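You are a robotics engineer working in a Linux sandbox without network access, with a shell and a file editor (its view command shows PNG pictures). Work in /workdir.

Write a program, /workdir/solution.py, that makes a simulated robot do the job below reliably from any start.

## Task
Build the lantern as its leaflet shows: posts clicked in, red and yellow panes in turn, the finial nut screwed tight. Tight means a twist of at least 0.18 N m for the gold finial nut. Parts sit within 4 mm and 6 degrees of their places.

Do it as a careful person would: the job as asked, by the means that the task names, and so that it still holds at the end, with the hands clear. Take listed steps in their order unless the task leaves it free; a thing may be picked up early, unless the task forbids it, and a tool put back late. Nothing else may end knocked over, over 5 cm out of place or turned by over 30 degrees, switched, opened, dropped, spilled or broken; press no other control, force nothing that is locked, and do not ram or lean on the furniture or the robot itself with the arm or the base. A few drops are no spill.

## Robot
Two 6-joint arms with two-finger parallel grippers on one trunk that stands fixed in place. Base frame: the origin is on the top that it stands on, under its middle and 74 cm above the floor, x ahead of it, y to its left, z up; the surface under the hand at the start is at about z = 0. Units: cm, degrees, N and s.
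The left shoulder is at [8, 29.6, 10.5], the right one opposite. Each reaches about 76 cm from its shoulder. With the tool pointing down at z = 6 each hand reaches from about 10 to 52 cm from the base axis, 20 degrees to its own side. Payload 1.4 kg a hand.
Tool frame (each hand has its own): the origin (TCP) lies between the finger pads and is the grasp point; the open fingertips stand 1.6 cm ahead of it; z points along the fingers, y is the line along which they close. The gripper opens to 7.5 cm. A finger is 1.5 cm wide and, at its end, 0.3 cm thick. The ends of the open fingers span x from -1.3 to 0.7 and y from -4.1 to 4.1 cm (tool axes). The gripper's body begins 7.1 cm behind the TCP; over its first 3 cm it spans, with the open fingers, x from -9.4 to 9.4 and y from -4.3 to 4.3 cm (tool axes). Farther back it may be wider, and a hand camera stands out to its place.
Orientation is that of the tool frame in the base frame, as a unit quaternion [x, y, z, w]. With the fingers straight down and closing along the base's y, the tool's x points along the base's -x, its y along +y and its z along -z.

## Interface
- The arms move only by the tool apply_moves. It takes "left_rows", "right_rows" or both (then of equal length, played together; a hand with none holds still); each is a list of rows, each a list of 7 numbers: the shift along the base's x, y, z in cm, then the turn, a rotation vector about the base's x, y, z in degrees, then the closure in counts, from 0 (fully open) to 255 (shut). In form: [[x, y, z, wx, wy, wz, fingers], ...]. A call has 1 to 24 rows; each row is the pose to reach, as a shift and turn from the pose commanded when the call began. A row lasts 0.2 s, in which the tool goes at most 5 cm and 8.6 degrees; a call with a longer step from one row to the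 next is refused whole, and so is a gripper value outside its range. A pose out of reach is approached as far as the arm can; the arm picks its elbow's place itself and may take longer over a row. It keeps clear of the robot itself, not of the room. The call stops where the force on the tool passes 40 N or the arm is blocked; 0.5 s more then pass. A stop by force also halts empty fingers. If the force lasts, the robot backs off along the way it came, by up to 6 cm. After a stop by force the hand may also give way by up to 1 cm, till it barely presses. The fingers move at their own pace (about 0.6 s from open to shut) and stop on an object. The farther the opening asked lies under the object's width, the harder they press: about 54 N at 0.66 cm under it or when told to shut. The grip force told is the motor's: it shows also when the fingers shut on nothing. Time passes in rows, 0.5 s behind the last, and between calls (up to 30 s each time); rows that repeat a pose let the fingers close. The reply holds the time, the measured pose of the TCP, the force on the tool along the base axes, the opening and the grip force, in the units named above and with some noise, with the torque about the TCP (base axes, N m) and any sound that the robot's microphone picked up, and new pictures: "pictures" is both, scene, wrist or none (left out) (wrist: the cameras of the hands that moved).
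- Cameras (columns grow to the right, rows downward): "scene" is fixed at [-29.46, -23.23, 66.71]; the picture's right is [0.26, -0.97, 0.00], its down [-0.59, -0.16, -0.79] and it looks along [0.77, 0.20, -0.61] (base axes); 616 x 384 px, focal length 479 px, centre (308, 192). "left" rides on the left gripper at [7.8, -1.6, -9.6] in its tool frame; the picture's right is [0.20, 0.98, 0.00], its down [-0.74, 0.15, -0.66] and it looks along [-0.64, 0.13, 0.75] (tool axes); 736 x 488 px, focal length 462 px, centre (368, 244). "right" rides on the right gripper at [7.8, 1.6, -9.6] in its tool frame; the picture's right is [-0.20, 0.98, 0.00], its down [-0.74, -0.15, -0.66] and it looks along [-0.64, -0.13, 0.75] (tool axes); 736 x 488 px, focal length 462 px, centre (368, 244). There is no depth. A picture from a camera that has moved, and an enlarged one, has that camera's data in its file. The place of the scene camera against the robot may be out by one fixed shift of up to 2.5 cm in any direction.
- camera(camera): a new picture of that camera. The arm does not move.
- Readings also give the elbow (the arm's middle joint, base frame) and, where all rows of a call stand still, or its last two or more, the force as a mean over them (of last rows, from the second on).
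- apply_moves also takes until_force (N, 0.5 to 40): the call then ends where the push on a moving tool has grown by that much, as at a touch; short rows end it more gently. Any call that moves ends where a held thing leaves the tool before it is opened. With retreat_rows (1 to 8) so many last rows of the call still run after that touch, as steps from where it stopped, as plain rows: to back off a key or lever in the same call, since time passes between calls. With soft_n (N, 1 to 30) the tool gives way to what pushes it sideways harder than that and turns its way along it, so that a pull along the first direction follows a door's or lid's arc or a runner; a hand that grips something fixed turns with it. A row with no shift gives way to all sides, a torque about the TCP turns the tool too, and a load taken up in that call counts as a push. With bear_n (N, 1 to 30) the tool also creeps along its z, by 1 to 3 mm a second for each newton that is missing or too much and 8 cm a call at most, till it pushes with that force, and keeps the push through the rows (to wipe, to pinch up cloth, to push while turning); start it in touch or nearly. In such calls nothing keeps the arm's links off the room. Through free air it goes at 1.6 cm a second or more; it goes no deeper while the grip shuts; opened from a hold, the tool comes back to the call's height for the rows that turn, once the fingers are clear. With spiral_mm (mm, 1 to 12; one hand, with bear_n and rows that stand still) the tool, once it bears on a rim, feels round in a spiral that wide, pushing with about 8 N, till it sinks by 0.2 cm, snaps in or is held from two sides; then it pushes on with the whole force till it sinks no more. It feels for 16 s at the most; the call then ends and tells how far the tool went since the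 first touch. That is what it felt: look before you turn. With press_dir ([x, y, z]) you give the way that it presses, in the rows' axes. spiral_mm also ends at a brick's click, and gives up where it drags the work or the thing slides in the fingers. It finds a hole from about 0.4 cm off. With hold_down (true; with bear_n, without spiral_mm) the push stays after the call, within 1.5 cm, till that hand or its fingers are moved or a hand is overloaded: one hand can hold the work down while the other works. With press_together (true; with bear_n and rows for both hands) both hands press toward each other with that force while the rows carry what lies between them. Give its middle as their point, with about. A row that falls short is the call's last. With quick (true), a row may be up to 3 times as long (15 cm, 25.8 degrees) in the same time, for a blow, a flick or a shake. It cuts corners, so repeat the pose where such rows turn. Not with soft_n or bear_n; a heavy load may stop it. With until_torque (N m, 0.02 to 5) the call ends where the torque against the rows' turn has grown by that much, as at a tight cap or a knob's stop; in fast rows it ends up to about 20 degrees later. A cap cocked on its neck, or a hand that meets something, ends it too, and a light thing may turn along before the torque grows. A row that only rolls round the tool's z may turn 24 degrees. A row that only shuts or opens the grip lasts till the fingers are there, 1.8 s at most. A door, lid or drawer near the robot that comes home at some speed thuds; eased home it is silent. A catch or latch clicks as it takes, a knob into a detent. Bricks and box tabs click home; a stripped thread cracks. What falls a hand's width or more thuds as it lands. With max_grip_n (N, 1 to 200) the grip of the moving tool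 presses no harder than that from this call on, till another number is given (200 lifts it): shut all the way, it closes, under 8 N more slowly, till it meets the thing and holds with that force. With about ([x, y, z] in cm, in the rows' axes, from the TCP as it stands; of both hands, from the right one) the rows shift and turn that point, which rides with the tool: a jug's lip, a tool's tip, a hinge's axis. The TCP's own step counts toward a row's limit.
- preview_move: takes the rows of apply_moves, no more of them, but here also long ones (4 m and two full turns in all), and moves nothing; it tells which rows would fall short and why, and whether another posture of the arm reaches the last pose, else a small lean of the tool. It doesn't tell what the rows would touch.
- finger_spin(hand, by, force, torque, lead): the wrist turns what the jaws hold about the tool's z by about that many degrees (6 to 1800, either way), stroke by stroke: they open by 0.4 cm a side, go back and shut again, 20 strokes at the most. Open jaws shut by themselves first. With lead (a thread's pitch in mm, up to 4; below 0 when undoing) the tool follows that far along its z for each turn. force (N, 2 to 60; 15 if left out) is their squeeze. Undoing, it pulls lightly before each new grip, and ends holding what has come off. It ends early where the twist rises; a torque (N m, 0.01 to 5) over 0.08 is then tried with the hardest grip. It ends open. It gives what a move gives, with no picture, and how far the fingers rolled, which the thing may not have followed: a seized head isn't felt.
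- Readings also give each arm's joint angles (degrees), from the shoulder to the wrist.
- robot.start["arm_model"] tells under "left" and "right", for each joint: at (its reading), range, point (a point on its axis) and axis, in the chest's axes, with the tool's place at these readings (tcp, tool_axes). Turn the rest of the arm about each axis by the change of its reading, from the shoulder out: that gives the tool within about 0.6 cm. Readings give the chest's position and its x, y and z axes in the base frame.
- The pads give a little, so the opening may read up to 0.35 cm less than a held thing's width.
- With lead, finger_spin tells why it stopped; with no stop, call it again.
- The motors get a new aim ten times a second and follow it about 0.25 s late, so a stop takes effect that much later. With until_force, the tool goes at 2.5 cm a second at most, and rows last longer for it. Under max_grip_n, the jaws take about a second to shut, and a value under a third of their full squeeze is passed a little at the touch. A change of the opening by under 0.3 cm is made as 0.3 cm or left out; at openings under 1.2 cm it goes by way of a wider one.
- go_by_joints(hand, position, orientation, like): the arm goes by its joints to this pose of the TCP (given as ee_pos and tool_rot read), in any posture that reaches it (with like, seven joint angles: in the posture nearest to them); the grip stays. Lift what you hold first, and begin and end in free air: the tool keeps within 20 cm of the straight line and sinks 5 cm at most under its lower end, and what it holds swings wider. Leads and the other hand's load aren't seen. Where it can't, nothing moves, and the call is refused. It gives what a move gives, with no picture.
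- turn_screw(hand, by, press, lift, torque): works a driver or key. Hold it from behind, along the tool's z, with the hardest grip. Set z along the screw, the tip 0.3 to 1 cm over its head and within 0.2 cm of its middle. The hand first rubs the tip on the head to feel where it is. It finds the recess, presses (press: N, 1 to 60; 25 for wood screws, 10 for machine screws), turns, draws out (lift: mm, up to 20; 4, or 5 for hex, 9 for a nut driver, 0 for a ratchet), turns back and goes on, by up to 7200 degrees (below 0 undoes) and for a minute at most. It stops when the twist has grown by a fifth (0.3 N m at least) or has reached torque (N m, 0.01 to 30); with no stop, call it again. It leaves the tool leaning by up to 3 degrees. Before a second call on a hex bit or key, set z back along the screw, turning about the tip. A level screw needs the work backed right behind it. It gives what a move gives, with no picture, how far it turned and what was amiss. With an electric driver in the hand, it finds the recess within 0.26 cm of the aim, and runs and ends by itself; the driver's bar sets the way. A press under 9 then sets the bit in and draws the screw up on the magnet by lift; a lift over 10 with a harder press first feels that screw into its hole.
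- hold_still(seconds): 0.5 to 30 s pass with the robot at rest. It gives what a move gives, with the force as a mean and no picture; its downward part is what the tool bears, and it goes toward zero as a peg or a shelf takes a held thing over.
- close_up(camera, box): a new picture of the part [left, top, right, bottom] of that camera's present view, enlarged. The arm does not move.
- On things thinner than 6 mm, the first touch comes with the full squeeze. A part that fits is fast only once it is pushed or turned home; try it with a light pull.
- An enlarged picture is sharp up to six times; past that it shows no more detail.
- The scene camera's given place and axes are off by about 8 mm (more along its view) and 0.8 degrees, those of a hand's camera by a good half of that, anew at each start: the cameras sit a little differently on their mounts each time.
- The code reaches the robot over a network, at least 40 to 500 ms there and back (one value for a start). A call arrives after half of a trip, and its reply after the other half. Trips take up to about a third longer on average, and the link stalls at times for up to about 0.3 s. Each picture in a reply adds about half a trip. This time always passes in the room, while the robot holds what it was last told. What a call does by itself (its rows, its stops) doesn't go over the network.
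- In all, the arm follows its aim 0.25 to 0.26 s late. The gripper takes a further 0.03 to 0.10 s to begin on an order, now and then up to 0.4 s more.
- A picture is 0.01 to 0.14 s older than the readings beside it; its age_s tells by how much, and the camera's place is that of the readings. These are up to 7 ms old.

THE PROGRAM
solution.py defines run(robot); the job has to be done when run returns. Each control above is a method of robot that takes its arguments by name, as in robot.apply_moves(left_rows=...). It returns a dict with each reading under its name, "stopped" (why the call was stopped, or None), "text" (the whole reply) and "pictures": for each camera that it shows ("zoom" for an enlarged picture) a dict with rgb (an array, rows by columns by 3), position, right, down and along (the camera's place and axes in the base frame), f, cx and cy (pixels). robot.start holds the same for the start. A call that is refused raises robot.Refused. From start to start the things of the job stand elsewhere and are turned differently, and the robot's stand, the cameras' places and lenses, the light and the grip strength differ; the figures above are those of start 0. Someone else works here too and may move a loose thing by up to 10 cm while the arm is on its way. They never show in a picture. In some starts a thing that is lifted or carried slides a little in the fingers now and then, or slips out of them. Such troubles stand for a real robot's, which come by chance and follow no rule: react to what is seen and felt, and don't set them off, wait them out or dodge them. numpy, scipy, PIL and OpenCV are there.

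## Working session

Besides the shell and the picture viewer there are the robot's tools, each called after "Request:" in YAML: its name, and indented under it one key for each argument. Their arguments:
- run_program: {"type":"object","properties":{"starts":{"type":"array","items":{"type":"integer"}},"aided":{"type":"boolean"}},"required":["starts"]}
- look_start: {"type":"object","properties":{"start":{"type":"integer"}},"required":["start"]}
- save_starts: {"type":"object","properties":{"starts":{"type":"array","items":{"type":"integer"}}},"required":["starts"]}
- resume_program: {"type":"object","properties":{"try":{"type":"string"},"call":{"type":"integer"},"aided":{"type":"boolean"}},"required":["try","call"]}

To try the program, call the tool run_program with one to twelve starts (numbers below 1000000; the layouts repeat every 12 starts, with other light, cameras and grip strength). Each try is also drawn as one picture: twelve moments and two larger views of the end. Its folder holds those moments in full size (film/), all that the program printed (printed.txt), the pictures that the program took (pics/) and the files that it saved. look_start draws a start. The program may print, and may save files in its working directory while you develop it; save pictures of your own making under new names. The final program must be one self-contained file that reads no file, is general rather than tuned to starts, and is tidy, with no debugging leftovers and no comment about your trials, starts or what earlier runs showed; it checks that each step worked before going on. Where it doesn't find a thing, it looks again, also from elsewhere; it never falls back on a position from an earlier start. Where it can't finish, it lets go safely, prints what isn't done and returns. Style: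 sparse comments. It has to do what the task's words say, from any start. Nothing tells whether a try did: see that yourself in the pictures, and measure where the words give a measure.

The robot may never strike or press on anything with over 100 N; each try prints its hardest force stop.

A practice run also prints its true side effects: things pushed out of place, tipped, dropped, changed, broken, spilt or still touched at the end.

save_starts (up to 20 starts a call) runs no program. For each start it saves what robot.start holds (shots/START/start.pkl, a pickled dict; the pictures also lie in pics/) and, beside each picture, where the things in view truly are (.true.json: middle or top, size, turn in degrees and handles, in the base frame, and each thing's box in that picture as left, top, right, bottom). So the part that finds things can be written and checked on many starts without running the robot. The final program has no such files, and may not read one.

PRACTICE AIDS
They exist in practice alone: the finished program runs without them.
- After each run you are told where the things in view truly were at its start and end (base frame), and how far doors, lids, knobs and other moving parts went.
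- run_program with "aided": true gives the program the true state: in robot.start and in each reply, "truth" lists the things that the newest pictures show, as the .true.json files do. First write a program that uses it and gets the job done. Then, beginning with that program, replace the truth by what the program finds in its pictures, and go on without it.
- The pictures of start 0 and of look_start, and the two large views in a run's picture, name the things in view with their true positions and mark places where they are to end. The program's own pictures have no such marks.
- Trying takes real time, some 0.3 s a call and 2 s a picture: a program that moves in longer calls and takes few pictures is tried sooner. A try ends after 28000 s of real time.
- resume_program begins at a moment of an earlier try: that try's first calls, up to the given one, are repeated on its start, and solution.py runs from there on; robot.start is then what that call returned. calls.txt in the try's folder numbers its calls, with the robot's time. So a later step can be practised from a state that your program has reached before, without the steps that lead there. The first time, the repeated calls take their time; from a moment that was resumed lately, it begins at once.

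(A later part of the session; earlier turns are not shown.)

```bash
cd /workdir && cat src/g_job.py
```

```text
# ----------------------------------------------------------------- handling

# Points that the watching hand should see, from the mouth of each seat.
SIGHTS = {"post": [(0, 0, 0.2), (0, 0, 0.9), (0, 0, 2), (0, 0, 5)], "ring": [(0, 0, -6), (0, 0, -0.5), (0, 0, 0.5), (0, 0, 2)],
          "red": [(x, 0, z) for x in (-2.2, 2.2) for z in (0.3, 1, 4, 8)], "nut": [(0, 0, z) for z in (-0.4, 0.5, 1.5, 3)],
          "roof": [(0, 0, -7), *lathe([(1.5, 10)], 6), *lathe([(-11, 10)], 3)]}
SIGHTS["yellow"] = SIGHTS["red"]
IN_GRIP_PUSH, THUMB_PUSH, TWIST, PITCH = 26, 40, 0.3, 0.125
ASIDE = np.array([(0, 0), (0.18, 0), (-0.18, 0), (0, 0.15), (0, -0.15)])


def in_grip(part):
    """What is known of a part's pose in the fingers: it can slide and swing between them."""
    A = np.kron(np.eye(2), part.T[:3, :3])
    cov = np.linalg.inv(A.T @ spread([0.2, 0.04, 0.2], [0.7, 0.5, 0.7]) @ A)
    about, pinch = part.T[1, :3], inv(part.T)[:3, 3]
    sway = rad(3) * np.r_[np.cross(pinch, about), about]
    cov[5, 5] += rad(4) ** 2 * (part.kind == "roof")
    return part.T.copy(), np.linalg.inv(cov + np.outer(sway, sway))


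def trace_slide(fit, part):
    """Fits anew a part that has slid or swung far in the fingers."""
    start, tried = fit.free[part][0], []
    for T in (pose(R=ry(sway)) @ start @ pose((0, 0, slide)) for sway in (0, -9, 9, -18, 18) for slide in (0, -0.8, 0.8, 1.6)):
        part.T = T
        share, length = Fit([(view, [part]) for view, _ in fit.looks], {part: in_grip(part)}, fit.things).refine((0.5, 0.25)).support()
        tried.append((share * length / (length + 8), part.T))
    part.T = max(tried, key=lambda trial: trial[0])[1]
    fit.free[part] = in_grip(part)
    fit.refine((0.5, 0.25, 0.15))


class Job:
    def __init__(self, robot):
        self.robot, self.room = robot, Room(robot)
        self.survey, self.base, self.steps, self.plan = Survey(self.room), None, [], None

    def fix(self, arms, anchor, cm, loose=None, glance=False):
        """Looks with these hands and refines their poses, the anchor's and those of the parts on it or in a hand."""
        family = self.room.family(anchor)
        held = [arm.held for arm in arms if arm.held]
        free = {arm.hand: (arm.hand.T.copy(), spread(0.4 * cm, 0.6 * cm)) for arm in arms}
        free.update({part: in_grip(part) for part in held})
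        free.update({part: (part.rest, spread(0.3, 4) if part is loose else spread(0.1, 1)) for part in family if part.parent})
        free[anchor] = resting(anchor, 0.4 * cm, 12 * cm) if anchor.kind in ("nut", "post") else resting(anchor, 0.15, 0.6)
        around = np.concatenate([extent([t]) + d for t in family + held for d in (-1.5, 1.5)])
        fit = Fit([(arm.look(around), family + held) for arm in arms], free, self.room.in_sight())
        before = {node: node.T for node in free}
        keep(self, fit)  #D
        coarse = Fit([(view, family) for view, _ in fit.looks], free, fit.things)
        fit.best_of(lambda: fit.refine([c for c in (1.2, 0.8, 0.5) if c <= cm] + [0.25, 0.15]),
                    lambda: coarse.rough(1.5 * cm) and fit.refine())
        for part in held:
            if fit.support([part])[0] < 0.6 and not glance:
                report(self, fit, "before slid")  #D
                trace_slide(fit, part)
        report(self, fit, ("glance " if glance else "fix ") + anchor.kind)  #D
        share, length = fit.support(family)
        wrong = any(s < 0.45 and n > 25 for s, n in (fit.support(family, view) for view, _ in fit.looks))
        if glance or wrong or share < 0.55 or length < 15:
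            for node, T in before.items():
                node.T = T
            if wrong or not glance:
                raise Trouble(f"the {anchor.kind} is not seen where it was")
        for arm in arms:
            arm.trust()
        return fit

    def glance(self, arm, anchor):
        """A check on the way that the anchor is still there."""
        return lambda: arm.sees(arm.hand.T, extent([anchor])).any() and self.fix([arm], anchor, 1.2, glance=True)

    def vantage(self, arm, work, q, points):
        """Rates postures q of the other arm for watching the points while this arm goes through the postures work."""
        other = self.room.other(arm)
        T, gap = other.true(q)[0], other.clearance(q, 7.5, beside=[*work, arm.q])
        eye = (T @ other.camera.T)[:, :3, 3]
        shut, wide = other.sees(T, points), other.sees(T, points, True)
        shown = np.where((wide.sum(1) > shut.sum(1))[:, None], wide, shut)
        sight = points + unit(eye[:, None] - points)[:, None] * np.arange(1, 22, 0.4)[:, None, None]
        B, r = arm.balls(work[-1:], cargo=False)
        coarse = sight[:, ::2]
        shown &= (cdist(coarse.reshape(-1, 3), B[0]) > r + 0.2).all(1).reshape(coarse.shape[:3]).all(1)
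        for thing in self.room.things:
            if arm.hand not in thing.chain() and norm(thing.place - points[0]) < 30:
                shown &= (gap_to(thing, sight) > 0.1).all(1) | (gap_to(thing, points) < 0)
        way, across = unit(points.mean(0) - eye), arm.true(work[-1])[0][:3, 1]
        score = (8 * shown.mean(1) + 4 * np.minimum(np.abs(way @ across), 0.8) - norm(points.mean(0) - eye, axis=1) / 20
                 - 2 * np.abs(way[:, 2] + 0.55) + np.minimum(gap, 3.5) / 2 + np.minimum(other.lowest(q), 16) / 5
                 - 2 * np.maximum(np.abs(q[:, 0]) - 1, 0))
        return score - (gap < 2) * (14 - 3 * gap), gap > 1.8

    def watch(self, arm, anchor, points, poses):
        """Sets the other hand where its camera sees the points while this one works at the poses, if there is a way."""
        other, work = self.room.other(arm), arm.solve(np.array(poses))[0]
        q = other.lookouts(points.mean(0))
        q = np.r_[other.q[None], q[np.argsort(-other.clearance(q, 7.5, beside=work[-1:]))[:200]]]
        score, safe = self.vantage(arm, work, q, points)
        for scatter in (0.2, 0.15, 0.1):
            more = np.repeat(q[np.argsort(-score)[:15]], 10, 0) + other.random.normal(0, scatter, (150, 6))
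            more = np.clip(more, *EASY)
            q, score, safe = (np.concatenate(x) for x in zip((q, score, safe), (more, *self.vantage(arm, work, more, points))))
        order = np.argsort(-score)
        T = other.true(q[order[safe[order]]])[0]
        print("  watch", len(T), score.max().round(1), (T[:1] @ other.camera.T)[:, :3, 3].round(), deg(q[order[0]]).round())  #D
        there = other.travel_to_one(T, self.glance(other, anchor))
        if there and other.sees(other.hand.T, points, True).sum() > other.sees(other.hand.T, points).sum():
            other.jaws(7.5)
        return there

    def spares(self, planner, many=False):
        kind = planner.part.kind
        if kind in ("ring", "roof", "nut"):
            return planner.table_seats(many)
        free = [seat for seat in self.room.seats if seat.takes(planner.part)]
        slots = [seat.twin() for seat in free if seat.holder is self.base and many and kind != "post"]
        return slots + [seat for seat in free if seat.holder is not self.base]

    def choose(self, seat):
        """The part to take for this seat, and the plan for its next move."""
        built = [s.part for s in self.steps]
        parts = [part for part in self.room.of(seat.kind) if part not in built]
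        planners = [Planner(self.room, part) for part in [part for part in parts if part.parent is self.base] or parts]
        plans = [planner.direct(seat) for planner in planners]
        for many in (False, True):
            for k, planner in enumerate(planners if max((plan.score for plan in plans), default=0) < 2 else []):
                plan = planner.detour(seat, self.spares(planner, many))
                if plan and plan.score - 3 > plans[k].score:
                    plans[k] = plan._replace(score=plan.score - 3)
        if max((plan.score for plan in plans), default=-np.inf) == -np.inf:
            raise Trouble(f"no way to grasp the {seat.kind} and bring it in")
        k = np.argmax([plan.score for plan in plans])
        return planners[k].part, plans[k]

    def onward(self, arm, seats):
        """A new plan for the part that is already in the hand: into one of these seats, or else a spare one."""
        planner = Planner(self.room, arm.held)
        for seats in (seats, self.spares(planner), self.spares(planner, True)):
            plans = [planner.as_held(arm, self.plan.hold, s) for s in seats if not s.part]
            if plans and max(plan.score for plan in plans) > -np.inf:
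                return max(plans, key=lambda plan: plan.score)
        raise Trouble(f"no place to bring the {arm.held.kind} to")

    def approach(self, part, plan):
        """Brings the open hand before the part, whose frame is first turned into the like one that the plan means."""
        arm, anchor, spin = plan.arm, part.chain()[-1], inv(part.world()) @ plan.pick @ inv(plan.grasp)
        part.T, part.rest = part.T @ spin, part.rest @ spin
        self.park(self.room.other(arm))
        arm.jaws(plan.hold.opening)
        arm.travel(backed(plan.pick, 5), self.glance(arm, anchor))
        self.fix([arm], anchor, 1.2)
        if arm.solve(np.array([backed(part.world() @ plan.grasp, cm) for cm in (0, 1.5)]))[1].min() < 1:
            raise Trouble(f"the {part.kind} lies otherwise than planned")

    def grasp(self, part, plan):
        arm, hold, goal = plan.arm, plan.hold, lambda cm: backed(part.world() @ plan.grasp, cm)
        self.approach(part, plan)
        try:
            if not arm.slide(goal(1.5)):
                raise Trouble(f"the hand was stopped near the {part.kind}")
            arm.settle(goal(1.5), 0.15, 1)
            seen = self.fix([arm], part.chain()[-1], 0.5).support([part])[0]
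            arm.settle(goal(0), 0.1, 3)
            arm.jaws(0, max_grip_n=hold.grip)
            show(arm, "closed")  #D
            if not max(hold.width - 0.5, 0.15) < arm.width < hold.width + 0.4:
                if seen < 0.4:
                    self.room.lose(part)
                raise Trouble(f"the fingers did not get the {part.kind}")
        except Trouble:
            self.withdraw(plan)
            raise

    def take(self, part, plan):
        arm = plan.arm
        self.grasp(part, plan)
        self.room.unseat(part)
        part.attach(arm.hand)
        part.T[1, 3] -= apply(part.T, (0, 0, plan.hold.height))[1]
        arm.held, arm.span = part, arm.width
        arm.nudge((0, 0, 3), 0.7)

    def withdraw(self, plan):
        plan.arm.jaws(plan.hold.opening)
        plan.arm.slide(backed(plan.arm.hand.T, 5))

    def aim(self, part, plan):
        """A function that gives the tool's pose with the part at a shift from its seat."""
        seat = plan.seat
        now = inv(seat.node.world()) @ plan.place @ part.T
        wanted = min(seat.poses, key=lambda T: apart(T, now)[1])
        if seat.holder and TURNS[part.kind] > 6:
            wanted = wanted @ pose(R=rz(heading((inv(wanted) @ now)[:3, 0])))
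        return lambda d=(0, 0, 0): shifted(seat.node.world() @ wanted @ inv(part.T), d)

    def sight(self, arm, holder, cm):
        """Both hands look at the held part and at where it is to go."""
        fit = self.fix([arm, self.room.other(arm)], holder, cm)
        if fit.support([arm.held])[0] < 0.4:
            raise Trouble(f"the {arm.held.kind} is not seen well in the fingers")

    def hover(self, plan, goal, aside=(0, 0)):
        """Brings the part just over the mouth of its seat, or a little aside of it; gives the goal so shifted."""
        arm, over = plan.arm, plan.seat.shifts()[-1]
        for _ in range(4):
            arm.settle(goal(over), 0.1, 2)
            before = arm.hand.place - goal(over)[:3, 3]
            self.sight(arm, plan.seat.holder, 0.5)
            print("  miss", np.round(apart(arm.hand.T, goal(over)), 2), true_of(self, arm.held), true_of(self, plan.seat.holder))  #D
            if norm(arm.hand.place - goal(over)[:3, 3] - before) < 0.25 and apart(arm.hand.T, goal(over))[1] < 2:
                break
        aside = rz(heading(arm.hand.place - self.room.other(arm).camera.place))[:, :2] @ aside
        arm.settle(goal(over + aside), 0.06, 3)
        return lambda d=(0, 0, 0): goal(aside + d)

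    def lower(self, arm, goal, z, step=0.4, **options):
        """Lowers the part to z over its seat; tells whether it followed."""
        lag, force = arm.lag(), arm.force[2]
        ran = arm.nudge(goal((0, 0, z))[:3, 3] - arm.hand.place, step, **options)
        show(arm, f"lower {z:.1f} at {(arm.hand.T - goal())[:3, 3].round(2)}")  #D
        return ran and (arm.lag() - lag < 0.3 or arm.force[2] - force < 4)

    def seek(self, arm, goal):
        """Feels round for the rod with a part that hangs on it, for as long as the part sinks; tells whether it is down."""
        heights = [np.inf, (arm.hand.T - goal())[2, 3]]
        while 0.5 < heights[-1] < heights[-2] - 0.5:
            arm.play([arm.command] * 2, bear_n=10, spiral_mm=4, press_dir=[0, 0, -1])
            show(arm, f"seek at {(arm.hand.T - goal())[:3, 3].round(2)}")  #D
            arm.command = arm.reading.copy()
            heights.append((arm.hand.T - goal())[2, 3])
        return heights[-1] < 0.5

    def enter(self, plan, goal):
        """Lowers the part into its seat. After a miss it aims aside, first along the watching camera's sight."""
        arm, seat = plan.arm, plan.seat
        arm.clicked = False
        for aside in ASIDE * (1.7 if seat.kind == "roof" else 1):
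            aimed = self.hover(plan, goal, aside)
            if self.lower(arm, aimed, max(seat.mouth - 0.8, 0), 0.3):
                self.lower(arm, aimed, -0.05, 0.5, until_force=18)
            if (arm.hand.T - goal())[2, 3] < 0.5 or seat.kind == "roof" and self.seek(arm, goal):
                return aimed()
            arm.slide(goal(seat.shifts()[-1]), 0.5)
        raise Trouble(f"the {seat.kind} does not go in")

    def press(self, arm, T, most):
        """Presses straight down over the pose T till a click is heard, and eases off."""
        for _ in range(16):
            if arm.clicked or arm.force[2] > most or arm.hand.place[2] < T[2, 3] - 0.5:
                break
            arm.settle(pose((*T[:2, 3], arm.hand.place[2] - 0.3), T[:3, :3]), 0, 1)
            show(arm, f"press at {(arm.hand.T - T)[:3, 3].round(2)} {apart(arm.hand.T, T)[1]:.1f}")  #D
            if arm.reply["stopped"]:
                break
        arm.slide(arm.hand.T, 0.5)

    def thumb(self, arm, post):
        """Presses a post home with the shut fingertips."""
        back = arm.hand.T
        tip = apply(pose(R=back[:3, :3]), [(-0.4, 0, 1.4), (0.65, 0, 1.4)])
        goal = lambda z: pose(apply(post.world(), (0, 0, 9 + z)) - tip[np.argmin(tip[:, 2])], back[:3, :3])
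        arm.jaws(0, max_grip_n=200)
        arm.slide(goal(1.2))
        arm.settle(goal(0.6), 0.08)
        arm.clicked = False
        self.press(arm, goal(0), THUMB_PUSH)
        arm.slide(goal(1.2), 0.5)
        arm.slide(back)

    def let_go(self, plan, T, loose=False):
        """Notes that the part is now in its seat, at T."""
        part, plan.arm.held = plan.arm.held, None
        part.parent, part.T, plan.seat.part, plan.seat.loose = None, T, part, loose
        part.attach(plan.seat.holder)
        part.rest = part.T.copy()

    def confirm(self, plan):
        """Sees that the part sits in its seat."""
        seat, part = plan.seat, plan.seat.part
        fit = self.fix([plan.arm, self.room.other(plan.arm)], seat.holder, 0.8, loose=part)
        middle = (0, 0, BULK[part.kind][-1][3] / 2)
        cm, degrees = norm(apply(part.T, middle) - apply(part.rest, middle)), angle(part.axis, UP)
        if part.kind == "roof":
            degrees = 2 * apart(part.T, part.rest)[1]
        print("  confirm", part.kind, np.round(fit.support([part]), 2), round(cm, 2), round(degrees, 1), true_of(self, part))  #D
        if fit.support([part])[0] < 0.45 or cm > 0.6 or degrees > 8:
            if fit.support([part])[0] < 0.6:
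                self.room.lose(part)
            seat.part, part.rest = None, part.T.copy()
            raise Trouble(f"the {part.kind} does not sit right")

    def set_down(self, part, plan):
        arm, seat, goal = plan.arm, plan.seat, self.aim(part, plan)
        self.park(self.room.other(arm))
        arm.travel(goal(seat.shifts()[0]))
        arm.slide(goal(seat.shifts()[-1]))
        self.lower(arm, goal, -0.15, 0.3)
        self.let_go(plan, goal() @ part.T if seat.settled is None else seat.node.world() @ seat.settled)
        self.withdraw(plan)

    def put(self, part, plan):
        arm, seat, goal = plan.arm, plan.seat, self.aim(part, plan)
        if not seat.holder:
            return self.set_down(part, plan)
        points = apply(seat.node.world(), np.array(SIGHTS[part.kind]) + (0, 0, seat.mouth))
        poses = [backed(goal(), 5), *(move @ goal() for move in seat.moves()), goal((0, 0, seat.mouth))]
        self.park(self.room.other(arm))
        arm.travel(goal(seat.shifts()[0]), self.glance(arm, seat.holder))
        if not self.watch(arm, seat.holder, points, poses):
            arm.park()
            self.watch(arm, seat.holder, points, poses)
            arm.travel(goal(seat.shifts()[0]))
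        self.sight(arm, seat.holder, 1.2)
        clicks = part.kind == "post" and seat.holder is self.base
        try:
            for d in seat.shifts()[:-1]:
                arm.settle(goal(d), 0.2, 2)
            if part.kind == "nut":
                return self.thread(plan, goal)
            home = self.enter(plan, goal)
            if clicks:
                self.press(arm, home, IN_GRIP_PUSH)
        except Trouble:
            if arm.held:
                for d in seat.shifts()[::-1]:
                    arm.slide(goal(d), 0.8)
            raise
        self.let_go(plan, goal() @ part.T, clicks and not arm.clicked)
        self.withdraw(plan)
        self.confirm(plan)

    def touch(self, arm, goal):
        """Lowers the nut till it bears on the rod; gives the tool's pose there."""
        lag, height = arm.lag(), lambda: (arm.hand.T - goal())[2, 3]
        for _ in range(14):
            arm.settle(goal((0, 0, height() - 0.15)), 0, 1)
            show(arm, f"touch {(arm.hand.T - goal())[:3, 3].round(2)}")  #D
            if arm.lag() - lag > 0.3 or height() < -0.2:
                break
        return goal((0, 0, height()))

    def stroke_ends(self, arm, T, centre):
        """How far the hand can turn from the pose T about the rod, clockwise and back."""
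        q, room = arm.solve(orbit(T, centre, np.arange(-130, 131, 5)))
        ok = (room > 5) & (np.abs(q[:, 4]) < 1.2) & (arm.clearance(q, 4.6, False, self.room.family(self.base)) > 0.5)
        on, back = (5 * np.argmin(np.r_[side, False]) for side in (ok[25::-1], ok[27:]))
        on = min(on, max(65, 130 - back))
        return -on, min(back, 130 - on)

    def thread(self, plan, goal):
        """Starts the nut on the rod, and tries with a light pull whether it has caught."""
        arm, nut = plan.arm, plan.arm.held
        for aside in ASIDE:
            aimed = self.hover(plan, goal, aside)
            arm.nudge((0, 0, 0.4))
            free, T = arm.lag(), self.touch(arm, aimed)
            centre = (T @ nut.T)[:3, 3]
            end, start = self.stroke_ends(arm, T, centre)
            end = max(end, -FIRST_TURN)
            arm.swing(shifted(T, -0.2 * UP), centre, end, until_torque=TWIST)
            show(arm, f"first turn {end} {start} free {free:.2f}")  #D
            arm.slide(shifted(orbit(T, centre, end), 0.5 * UP))
            show(arm, "pull")  #D
            peek(self, "pulled")  #D
            caught = arm.lag() < free - 0.17
            arm.slide(orbit(T, centre, end))
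            if caught:
                self.let_go(plan, orbit(T, centre, end) @ nut.T, True)
                return self.screw(plan, T)
            arm.swing(T, centre, min(start, 30))
            arm.slide(shifted(arm.hand.T, 0.8 * UP))
            arm.swing(shifted(T, 0.8 * UP), centre, 0)
        raise Trouble("the nut does not catch on the thread")

    def tighten(self, arm, T, centre, end, friction):
        """Turns the nut on in small steps; tells whether its twist, less the joints' friction, came up to TWIST."""
        for degrees in np.arange(arm.turned(T) - 2, end - 5, -2)[:12]:
            arm.play([arm.to_read(orbit(T, centre, degrees))] * 2)
            show(arm, f"tighten {degrees:.0f} {friction:.2f}")  #D
            if arm.torque[2] - friction > TWIST:
                print(f"The nut's twist is {arm.torque[2] - friction:.2f} N m.")
                return True
        return False

    def screw(self, plan, T):
        """Screws the nut tight in strokes from the tool pose T. It bears down a little, so that the base does not turn along."""
        arm, seat, nut = plan.arm, plan.seat, plan.seat.part
        centre, top, turned, friction, tight = nut.place, nut.T[2, 3], 0, [0.1], False
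        other, level = self.room.other(arm), T
        arm.jaws(plan.hold.opening)
        try:
            other.travel_to_one(other.parking()[None])
            end, start = self.stroke_ends(arm, T, centre)
            print("  strokes", end, start, centre)  #D
            while not tight:
                if turned > 9 * 360 or start - end < 40:
                    raise Trouble("the nut does not come tight")
                nut.T[2, 3] = nut.rest[2, 3] = max(top - turned / 360 * PITCH, NUT_SEAT)
                level = shifted(T, (max(nut.T[2, 3], min(top, NUT_SEAT + 0.35)) - top) * UP)
                arm.swing(level, centre, start)
                arm.settle(orbit(level, centre, start), 0.1, 1)
                arm.jaws(0, max_grip_n=plan.hold.grip)
                if not 2.1 < arm.width < 3.1:
                    raise Trouble("the nut is not between the fingers")
                bearing = shifted(level, -0.3 * UP)
                ran = arm.swing(bearing, centre, end, until_torque=0.22)
                show(arm, f"turn {start - arm.turned(T):.0f} {turned:.0f}")  #D
                if ran and arm.torque[2] < np.median(friction) + 0.15:
                    friction.append(arm.torque[2])
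                else:
                    tight = self.tighten(arm, bearing, centre, end, np.median(friction))
                    peek(self, "tightened")  #D
                turned += max(start - arm.turned(T), 20)
                arm.jaws(plan.hold.opening)
        finally:
            arm.jaws(plan.hold.opening)
            arm.swing(level, centre, 0)
            self.withdraw(plan)
        nut.T[2, 3] = nut.rest[2, 3] = NUT_SEAT
        seat.loose = False
        self.confirm(plan)

    def secure(self, seat):
        """Comes back to a post that has not clicked, or to a nut that is not tight."""
        part = seat.part
        self.plan = plan = Planner(self.room, part).in_place(seat)
        if plan.score == -np.inf:
            raise Trouble(f"no way to get at the {part.kind}")
        if part.kind == "nut":
            self.grasp(part, plan)
            return self.screw(plan, plan.arm.hand.T)
        self.approach(part, plan)
        for _ in range(2):
            self.thumb(plan.arm, part)
            seat.loose = not plan.arm.clicked
            self.confirm(plan)
            if not seat.loose:
                return
        print("A post was pressed hard, but no click was heard.")
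        seat.loose = False

    def park(self, *arms):
        """Parks these arms; if one finds no way, the other arm makes room first."""
        for arm in arms:
            try:
                arm.park()
            except Trouble:
                self.room.other(arm).park()
                arm.park()

    def open_seats(self):
        return [seat for seat in self.steps if not seat.part or seat.loose]

    def advance(self, seat):
        """One move toward filling this seat."""
        part = self.plan and self.plan.arm.held
        if part:
            self.plan = self.onward(self.plan.arm, [seat] if self.plan.hold.final and part.kind == seat.kind else [])
        elif seat.part:
            return self.secure(seat)
        else:
            part, self.plan = self.choose(seat)
            tell_plan(self, seat)  #D
            self.take(part, self.plan)
        self.put(part, self.plan)

    def build(self):
        """Goes through the leaflet. After a setback, and at the end, it looks everything over."""
        self.base = self.base or self.survey.begin()
        self.steps = self.steps or lantern_seats(self.base, self.room.arms)
        self.room.seats += [s for s in self.steps if s not in self.room.seats]
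        moves, unsure = Counter(), False
        while unsure or self.open_seats():
            seat = next(iter(self.open_seats()), None)
            moves[seat] += 1
            if moves[seat] > 14:
                raise Trouble("too many setbacks")
            try:
                if unsure:
                    self.park(*self.room.arms)
                    self.survey.review()
                    unsure = False
                else:
                    checkpoint(self)  #D
                    self.room.whim = 0.4 * max(moves[seat] - 3, 0)
                    self.advance(seat)
                    unsure = not self.open_seats()
            except (Trouble, ValueError, self.robot.Refused) as trouble:
                traceback.print_exc() if not isinstance(trouble, Trouble) else 0  #D
                print("Setback:", trouble)
                unsure = True

    def leave(self):
        """Sets down what a hand still holds, and takes the hands clear."""
        for _ in range(3):
            try:
                if self.plan and self.plan.arm.held:
                    self.plan = self.onward(self.plan.arm, [])
                    self.put(self.plan.arm.held, self.plan)
                return self.park(*self.room.arms)
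            except (Trouble, ValueError, self.robot.Refused) as trouble:
                print("Setback:", trouble)
```

```bash
cd /workdir && cat src/a_kin.py src/b_shapes.py
```

```text
from collections import Counter, namedtuple

import numpy as np
import cv2
from scipy.optimize import least_squares
from scipy.sparse.csgraph import dijkstra
from scipy.spatial import ConvexHull
from scipy.spatial.distance import cdist
from scipy.spatial.transform import Rotation

HANDS = ("left", "right")
UP = np.array([0., 0., 1.])
DOWN = np.diag([-1., 1., -1.])
rad, deg, norm = np.radians, np.degrees, np.linalg.norm


class Trouble(Exception):
    """A step did not work."""


# ---------------------------------------------------------------- geometry

def turn(axis, a):
    a = np.asarray(a, float)
    R = np.zeros(a.shape + (3, 3))
    i, j = (axis + 1) % 3, (axis + 2) % 3
    R[..., axis, axis] = 1
    R[..., i, i] = R[..., j, j] = np.cos(a)
    R[..., j, i] = np.sin(a)
    R[..., i, j] = -np.sin(a)
    return R


def ry(d):
    return turn(1, rad(d))


def rz(d):
    return turn(2, rad(d))


def pose(p=(0, 0, 0), R=np.eye(3)):
    p = np.asarray(p, float)
    T = np.zeros(np.broadcast_shapes(p.shape[:-1], R.shape[:-2]) + (4, 4))
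    T[..., :3, :3], T[..., :3, 3], T[..., 3, 3] = R, p, 1
    return T


def inv(T):
    Rt = np.swapaxes(T[..., :3, :3], -1, -2)
    return pose(-(Rt @ T[..., :3, 3:])[..., 0], Rt)


def apply(T, P):
    return np.asarray(P, float) @ np.swapaxes(T[..., :3, :3], -1, -2) + (T[..., None, :3, 3] if T.ndim > 2 else T[:3, 3])


def expm(w):
    return Rotation.from_rotvec(w).as_matrix()


def logm(R):
    return Rotation.from_matrix(R).as_rotvec()


def unit(v):
    v = np.asarray(v, float)
    return v / np.maximum(norm(v, axis=-1, keepdims=True), 1e-9)


def shifted(T, d):
    return pose(T[..., :3, 3] + np.asarray(d, float), T[..., :3, :3])


def orbit(T, centre, degrees):
    """The pose turned about an upright axis."""
    return pose(centre, rz(degrees)) @ shifted(T, -centre)


def angle(a, b):
    return deg(np.arctan2(norm(np.cross(a, b)), np.dot(a, b)))


def heading(v):
    return deg(np.arctan2(v[..., 1], v[..., 0]))


def apart(A, B):
    return norm(A[:3, 3] - B[:3, 3]), deg(norm(logm(A[:3, :3].T @ B[:3, :3])))


def line(A, B, n):
    s = np.arange(1, n + 1)[:, None] / n
    return pose(A[:3, 3] + s * (B[:3, 3] - A[:3, 3]), expm(s * logm(B[:3, :3] @ A[:3, :3].T)) @ A[:3, :3])


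def pointing(head, lean):
    """Tool axes with level jaws, the fingers leaning from straight down toward the heading."""
    return rz(head) @ ry(-np.asarray(lean, float)) @ DOWN


# -------------------------------------------------------------- kinematics

SHOULDER, UPPER, FORE, BEND, WRIST = 2.0, 26.41, 25.22, rad(13.74), 7.41
WRIST_IN_TOOL = np.array([-4.406, 0, -16.62])
LEVEL = np.array([[0., 0, 1], [0, 1, 0], [-1, 0, 0]])
LOW = rad([-145, -88, 2, -88, -88, -118])
HIGH = rad([145, 118, 175, 88, 88, 118])


def forward(root, q):
    """Tool pose, and the places of shoulder, elbow, pitch joint and wrist."""
    q = np.moveaxis(q, -1, 0)
    fore = q[1] + q[2] - np.pi / 2
    pitch = fore + q[3]
    one = np.ones_like(pitch)
    r = np.cumsum([SHOULDER * one, UPPER * np.sin(q[1]), FORE * np.cos(fore - BEND), WRIST * np.cos(pitch)], 0)
    z = np.cumsum([0 * one, UPPER * np.cos(q[1]), -FORE * np.sin(fore - BEND), -WRIST * np.sin(pitch)], 0)
    joints = np.stack([r * np.cos(q[0]), r * np.sin(q[0]), z], -1) + root
    R = turn(2, q[0]) @ turn(1, pitch) @ turn(2, q[4]) @ turn(0, q[5]) @ LEVEL
    return pose(joints[3] - R @ WRIST_IN_TOOL, R), joints


def inverse(root, T, zero=0):
    """Joint angles, and the room left to the nearest limit in degrees (below 0: out of reach)."""
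    R = T[..., :3, :3]
    W = T[..., :3, 3] + R @ WRIST_IN_TOOL - root
    yaw = np.arctan2(W[..., 1], W[..., 0])
    M = turn(2, -yaw) @ R @ LEVEL.T
    pitch = np.arctan2(-M[..., 2, 0], M[..., 0, 0])
    pitch = np.where(pitch < -np.pi / 2, pitch + 2 * np.pi, pitch)
    reach = np.hypot(W[..., 0], W[..., 1])
    r, z = reach - SHOULDER - WRIST * np.cos(pitch), W[..., 2] + WRIST * np.sin(pitch)
    d = np.hypot(r, z)
    knee = np.arccos(np.clip((d * d - UPPER ** 2 - FORE ** 2) / (2 * UPPER * FORE), -1, 1))
    lift = np.arctan2(r, z) - np.arctan2(FORE * np.sin(knee), UPPER + FORE * np.cos(knee))
    elbow = knee + BEND
    q = np.stack([yaw, lift, elbow, pitch - lift - elbow + np.pi / 2, np.arcsin(np.clip(M[..., 1, 0], -1, 1)),
                  np.arctan2(-M[..., 1, 2], M[..., 1, 1])], -1) - zero
    room = deg(np.minimum(q - LOW, HIGH - q).min(-1))
    return q, np.minimum(room, np.minimum(5 * (UPPER + FORE - 0.3 - d), 3 * (reach - 6)))


# ------------------------------------------------------------------ shapes

# Brightness, redness and yellowness of each material against the table's (see tone).
TONES = {
    "table": (0, 0, 0), "wood": (-0.4, 0.28, -0.11), "post": (-0.66, 0.37, -0.05), "hole": (-1.05, 0.42, -0.11), "white": (0.17, -0.12, -0.15),
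    "red": (-0.33, 0.9, -0.1), "yellow": (-0.24, 0.14, 0.67), "gold": (-0.27, 0.16, 0.6), "cream": (0.2, -0.09, -0.05),
    "tan": (0.03, -0.04, -0.005), "grey": (0.03, -0.075, -0.09), "hand": (-0.57, -0.08, -0.13), "unknown": (0, 0, 0)}
MATERIAL = {name: i for i, name in enumerate(TONES)}
TONE = np.array(list(TONES.values()))
DECK, CIRCLE, APOTHEM, ROOF_SEAT, NUT_SEAT, ROD_TOP = 2.6, 7.23, 6.26, 9.9, 13.5, 14.3


class Piece:
    """A convex piece of a thing. Marks lie on a surface; quiet pieces only hide others."""

    def __init__(self, points, material, mark=False, quiet=False):
        self.points = P = np.asarray(points, float)
        self.material, self.mark, self.quiet = MATERIAL[material], mark, quiet or material == "unknown"
        hull = ConvexHull(P)
        self.planes = np.unique(np.round(hull.equations, 4), axis=0)
        face = np.repeat(np.arange(len(hull.simplices)), 3)
        other = hull.neighbors.ravel()
        n1, n2 = hull.equations[face, :3], hull.equations[other, :3]
        keep = (face < other) & ((n1 * n2).sum(1) < 0.99995)
        self.ends = hull.simplices[:, [[1, 2], [0, 2], [0, 1]]].reshape(-1, 2)[keep]
        self.n1, self.n2 = n1[keep], n2[keep]
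        self.centre = (P.min(0) + P.max(0)) / 2
        self.radius = norm(P - self.centre, axis=1).max()


def lathe(profile, n=24, at=(0, 0)):
    a = np.arange(n) * 2 * np.pi / n
    return np.array([(at[0] + r * np.cos(t), at[1] + r * np.sin(t), z) for z, r in profile for t in a])


def block(x, y, z0, z1, at=(0, 0)):
    return np.array([(at[0] + i * x / 2, at[1] + j * y / 2, z) for i in (-1, 1) for j in (-1, 1) for z in (z0, z1)])


def rounded(x, y, r, z0, z1):
    corner = lathe([(z0, r), (z1, r)], 8)
    return np.concatenate([corner + (i * (x / 2 - r), j * (y / 2 - r), 0) for i in (-1, 1) for j in (-1, 1)])


SHAPE = {
    "base": [Piece(lathe([(0.1, 9.4), (0.76, 9.4), (0.82, 9.34)], 6), "wood"),
             Piece(lathe([(0.3, 8.95), (DECK - 0.06, 8.95), (DECK, 8.89)], 6), "wood"),
             Piece(lathe([(DECK, 0.38), (ROD_TOP - 0.15, 0.38), (ROD_TOP, 0.26)], 16), "gold")]
    + [Piece(lathe([(DECK - 0.02, 0.56), (DECK - 0.01, 0.56)], 16, (CIRCLE, 0)) @ rz(a).T, "hole", mark=True)
       for a in range(0, 360, 60)]
    + [Piece(block(0.51, 5.28, DECK - 0.02, DECK - 0.01, (APOTHEM, 0)) @ rz(a).T, "hole", mark=True)
       for a in range(30, 360, 60)],
    "roof": [Piece(lathe([(0, 9.41), (1.1, 9.41)], 6), "wood"),
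             Piece(lathe([(1.1, 9.41), (1.4, 3)], 6), "red"),
             Piece(lathe([(1.3, 5.5), (2.7, 1.9)], 6), "red", quiet=True),
             Piece(lathe([(2.1, 1.9), (3.58, 1.9)]), "red", quiet=True),
             Piece(lathe([(3.58, 1.9), (3.6, 1.9)]), "gold"),
             Piece(lathe([(3.6, 0.5), (3.61, 0.5)], 16), "hole", mark=True)],
    "post": [Piece(lathe(profile, 16), "post") for profile in (
        [(0, 0.3), (0.15, 0.44), (1.2, 0.44)], [(1.2, 0.675), (2.4, 0.675), (2.6, 0.565)],
        [(2.6, 0.565), (2.8, 0.675), (3.05, 0.675), (3.3, 0.605)], [(3.3, 0.605), (6.9, 0.605)],
        [(6.9, 0.605), (7.15, 0.675), (7.4, 0.675), (7.6, 0.565)], [(7.6, 0.565), (7.8, 0.675), (8.9, 0.675), (9, 0.575)])],
    "red": [Piece(block(5.06, 0.39, 0, 9.1), "red")],
    "yellow": [Piece(block(5.06, 0.39, 0, 9.1), "yellow")],
    "ring": [Piece(lathe([(0, 2.1), (1.4, 2.1)]), "grey"), Piece(lathe([(1.4, 2), (4.38, 2)]), "tan"),
             Piece(lathe([(4.38, 2), (4.4, 2)]), "cream"), Piece(lathe([(4.4, 0.5), (4.41, 0.5)], 16), "gold", mark=True)],
    "nut": [Piece(lathe([(0, 1.37), (1.44, 1.37)]), "gold"),
            Piece(lathe([(1.44, 0.58), (1.86, 0.97), (2.42, 1.19), (3, 1.07), (3.7, 0.32)]), "gold")],
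    "post rack": [Piece(rounded(12, 19, 0.4, 0.17, 2), "white")],
    "pane rack": [Piece(rounded(16, 19, 0.4, 0.17, 2), "white")],
    "finger": [Piece([(0.75, -0.08, 1.39), (0.75, 0.17, 1.39), (-0.51, -0.09, 1.38), (-0.51, 0.25, 1.38),
                      (0.79, 0.05, -1.31), (0.79, 0.63, -1.31), (-1.7, 0.4, -1.31)], "hand"),
               Piece([(-0.51, -0.09, 1.38), (0.79, 0.05, -1.31), (0.79, 0.63, -1.31), (-4.39, 0.12, -2.87), (-4.8, 1, -2.87),
                      (0.79, 2.2, -5.09), (0.23, 2.52, -6.77), (0.2, 0.4, -6.77), (-6.2, 0.5, -6.77), (-6.2, 1.8, -6.77)], "hand")],
    "palm": [Piece(points, "unknown") for points in (
        block(10.4, 9, -9.4, -6.7, (-4.3, 0)), block(11, 13, -7.4, -6.4, (-4.4, 0)), block(4, 4, -6.7, -4.9, (-7.8, 0)),
        lathe([(-24, 3.6), (-9, 3.2)], 8, (-4.4, 0)), block(7, 1.2, -12.6, -11.3, (2, 0)))],
    "lens": [Piece(block(3.6, 3.6, -3.4, 0), "unknown")]}
```

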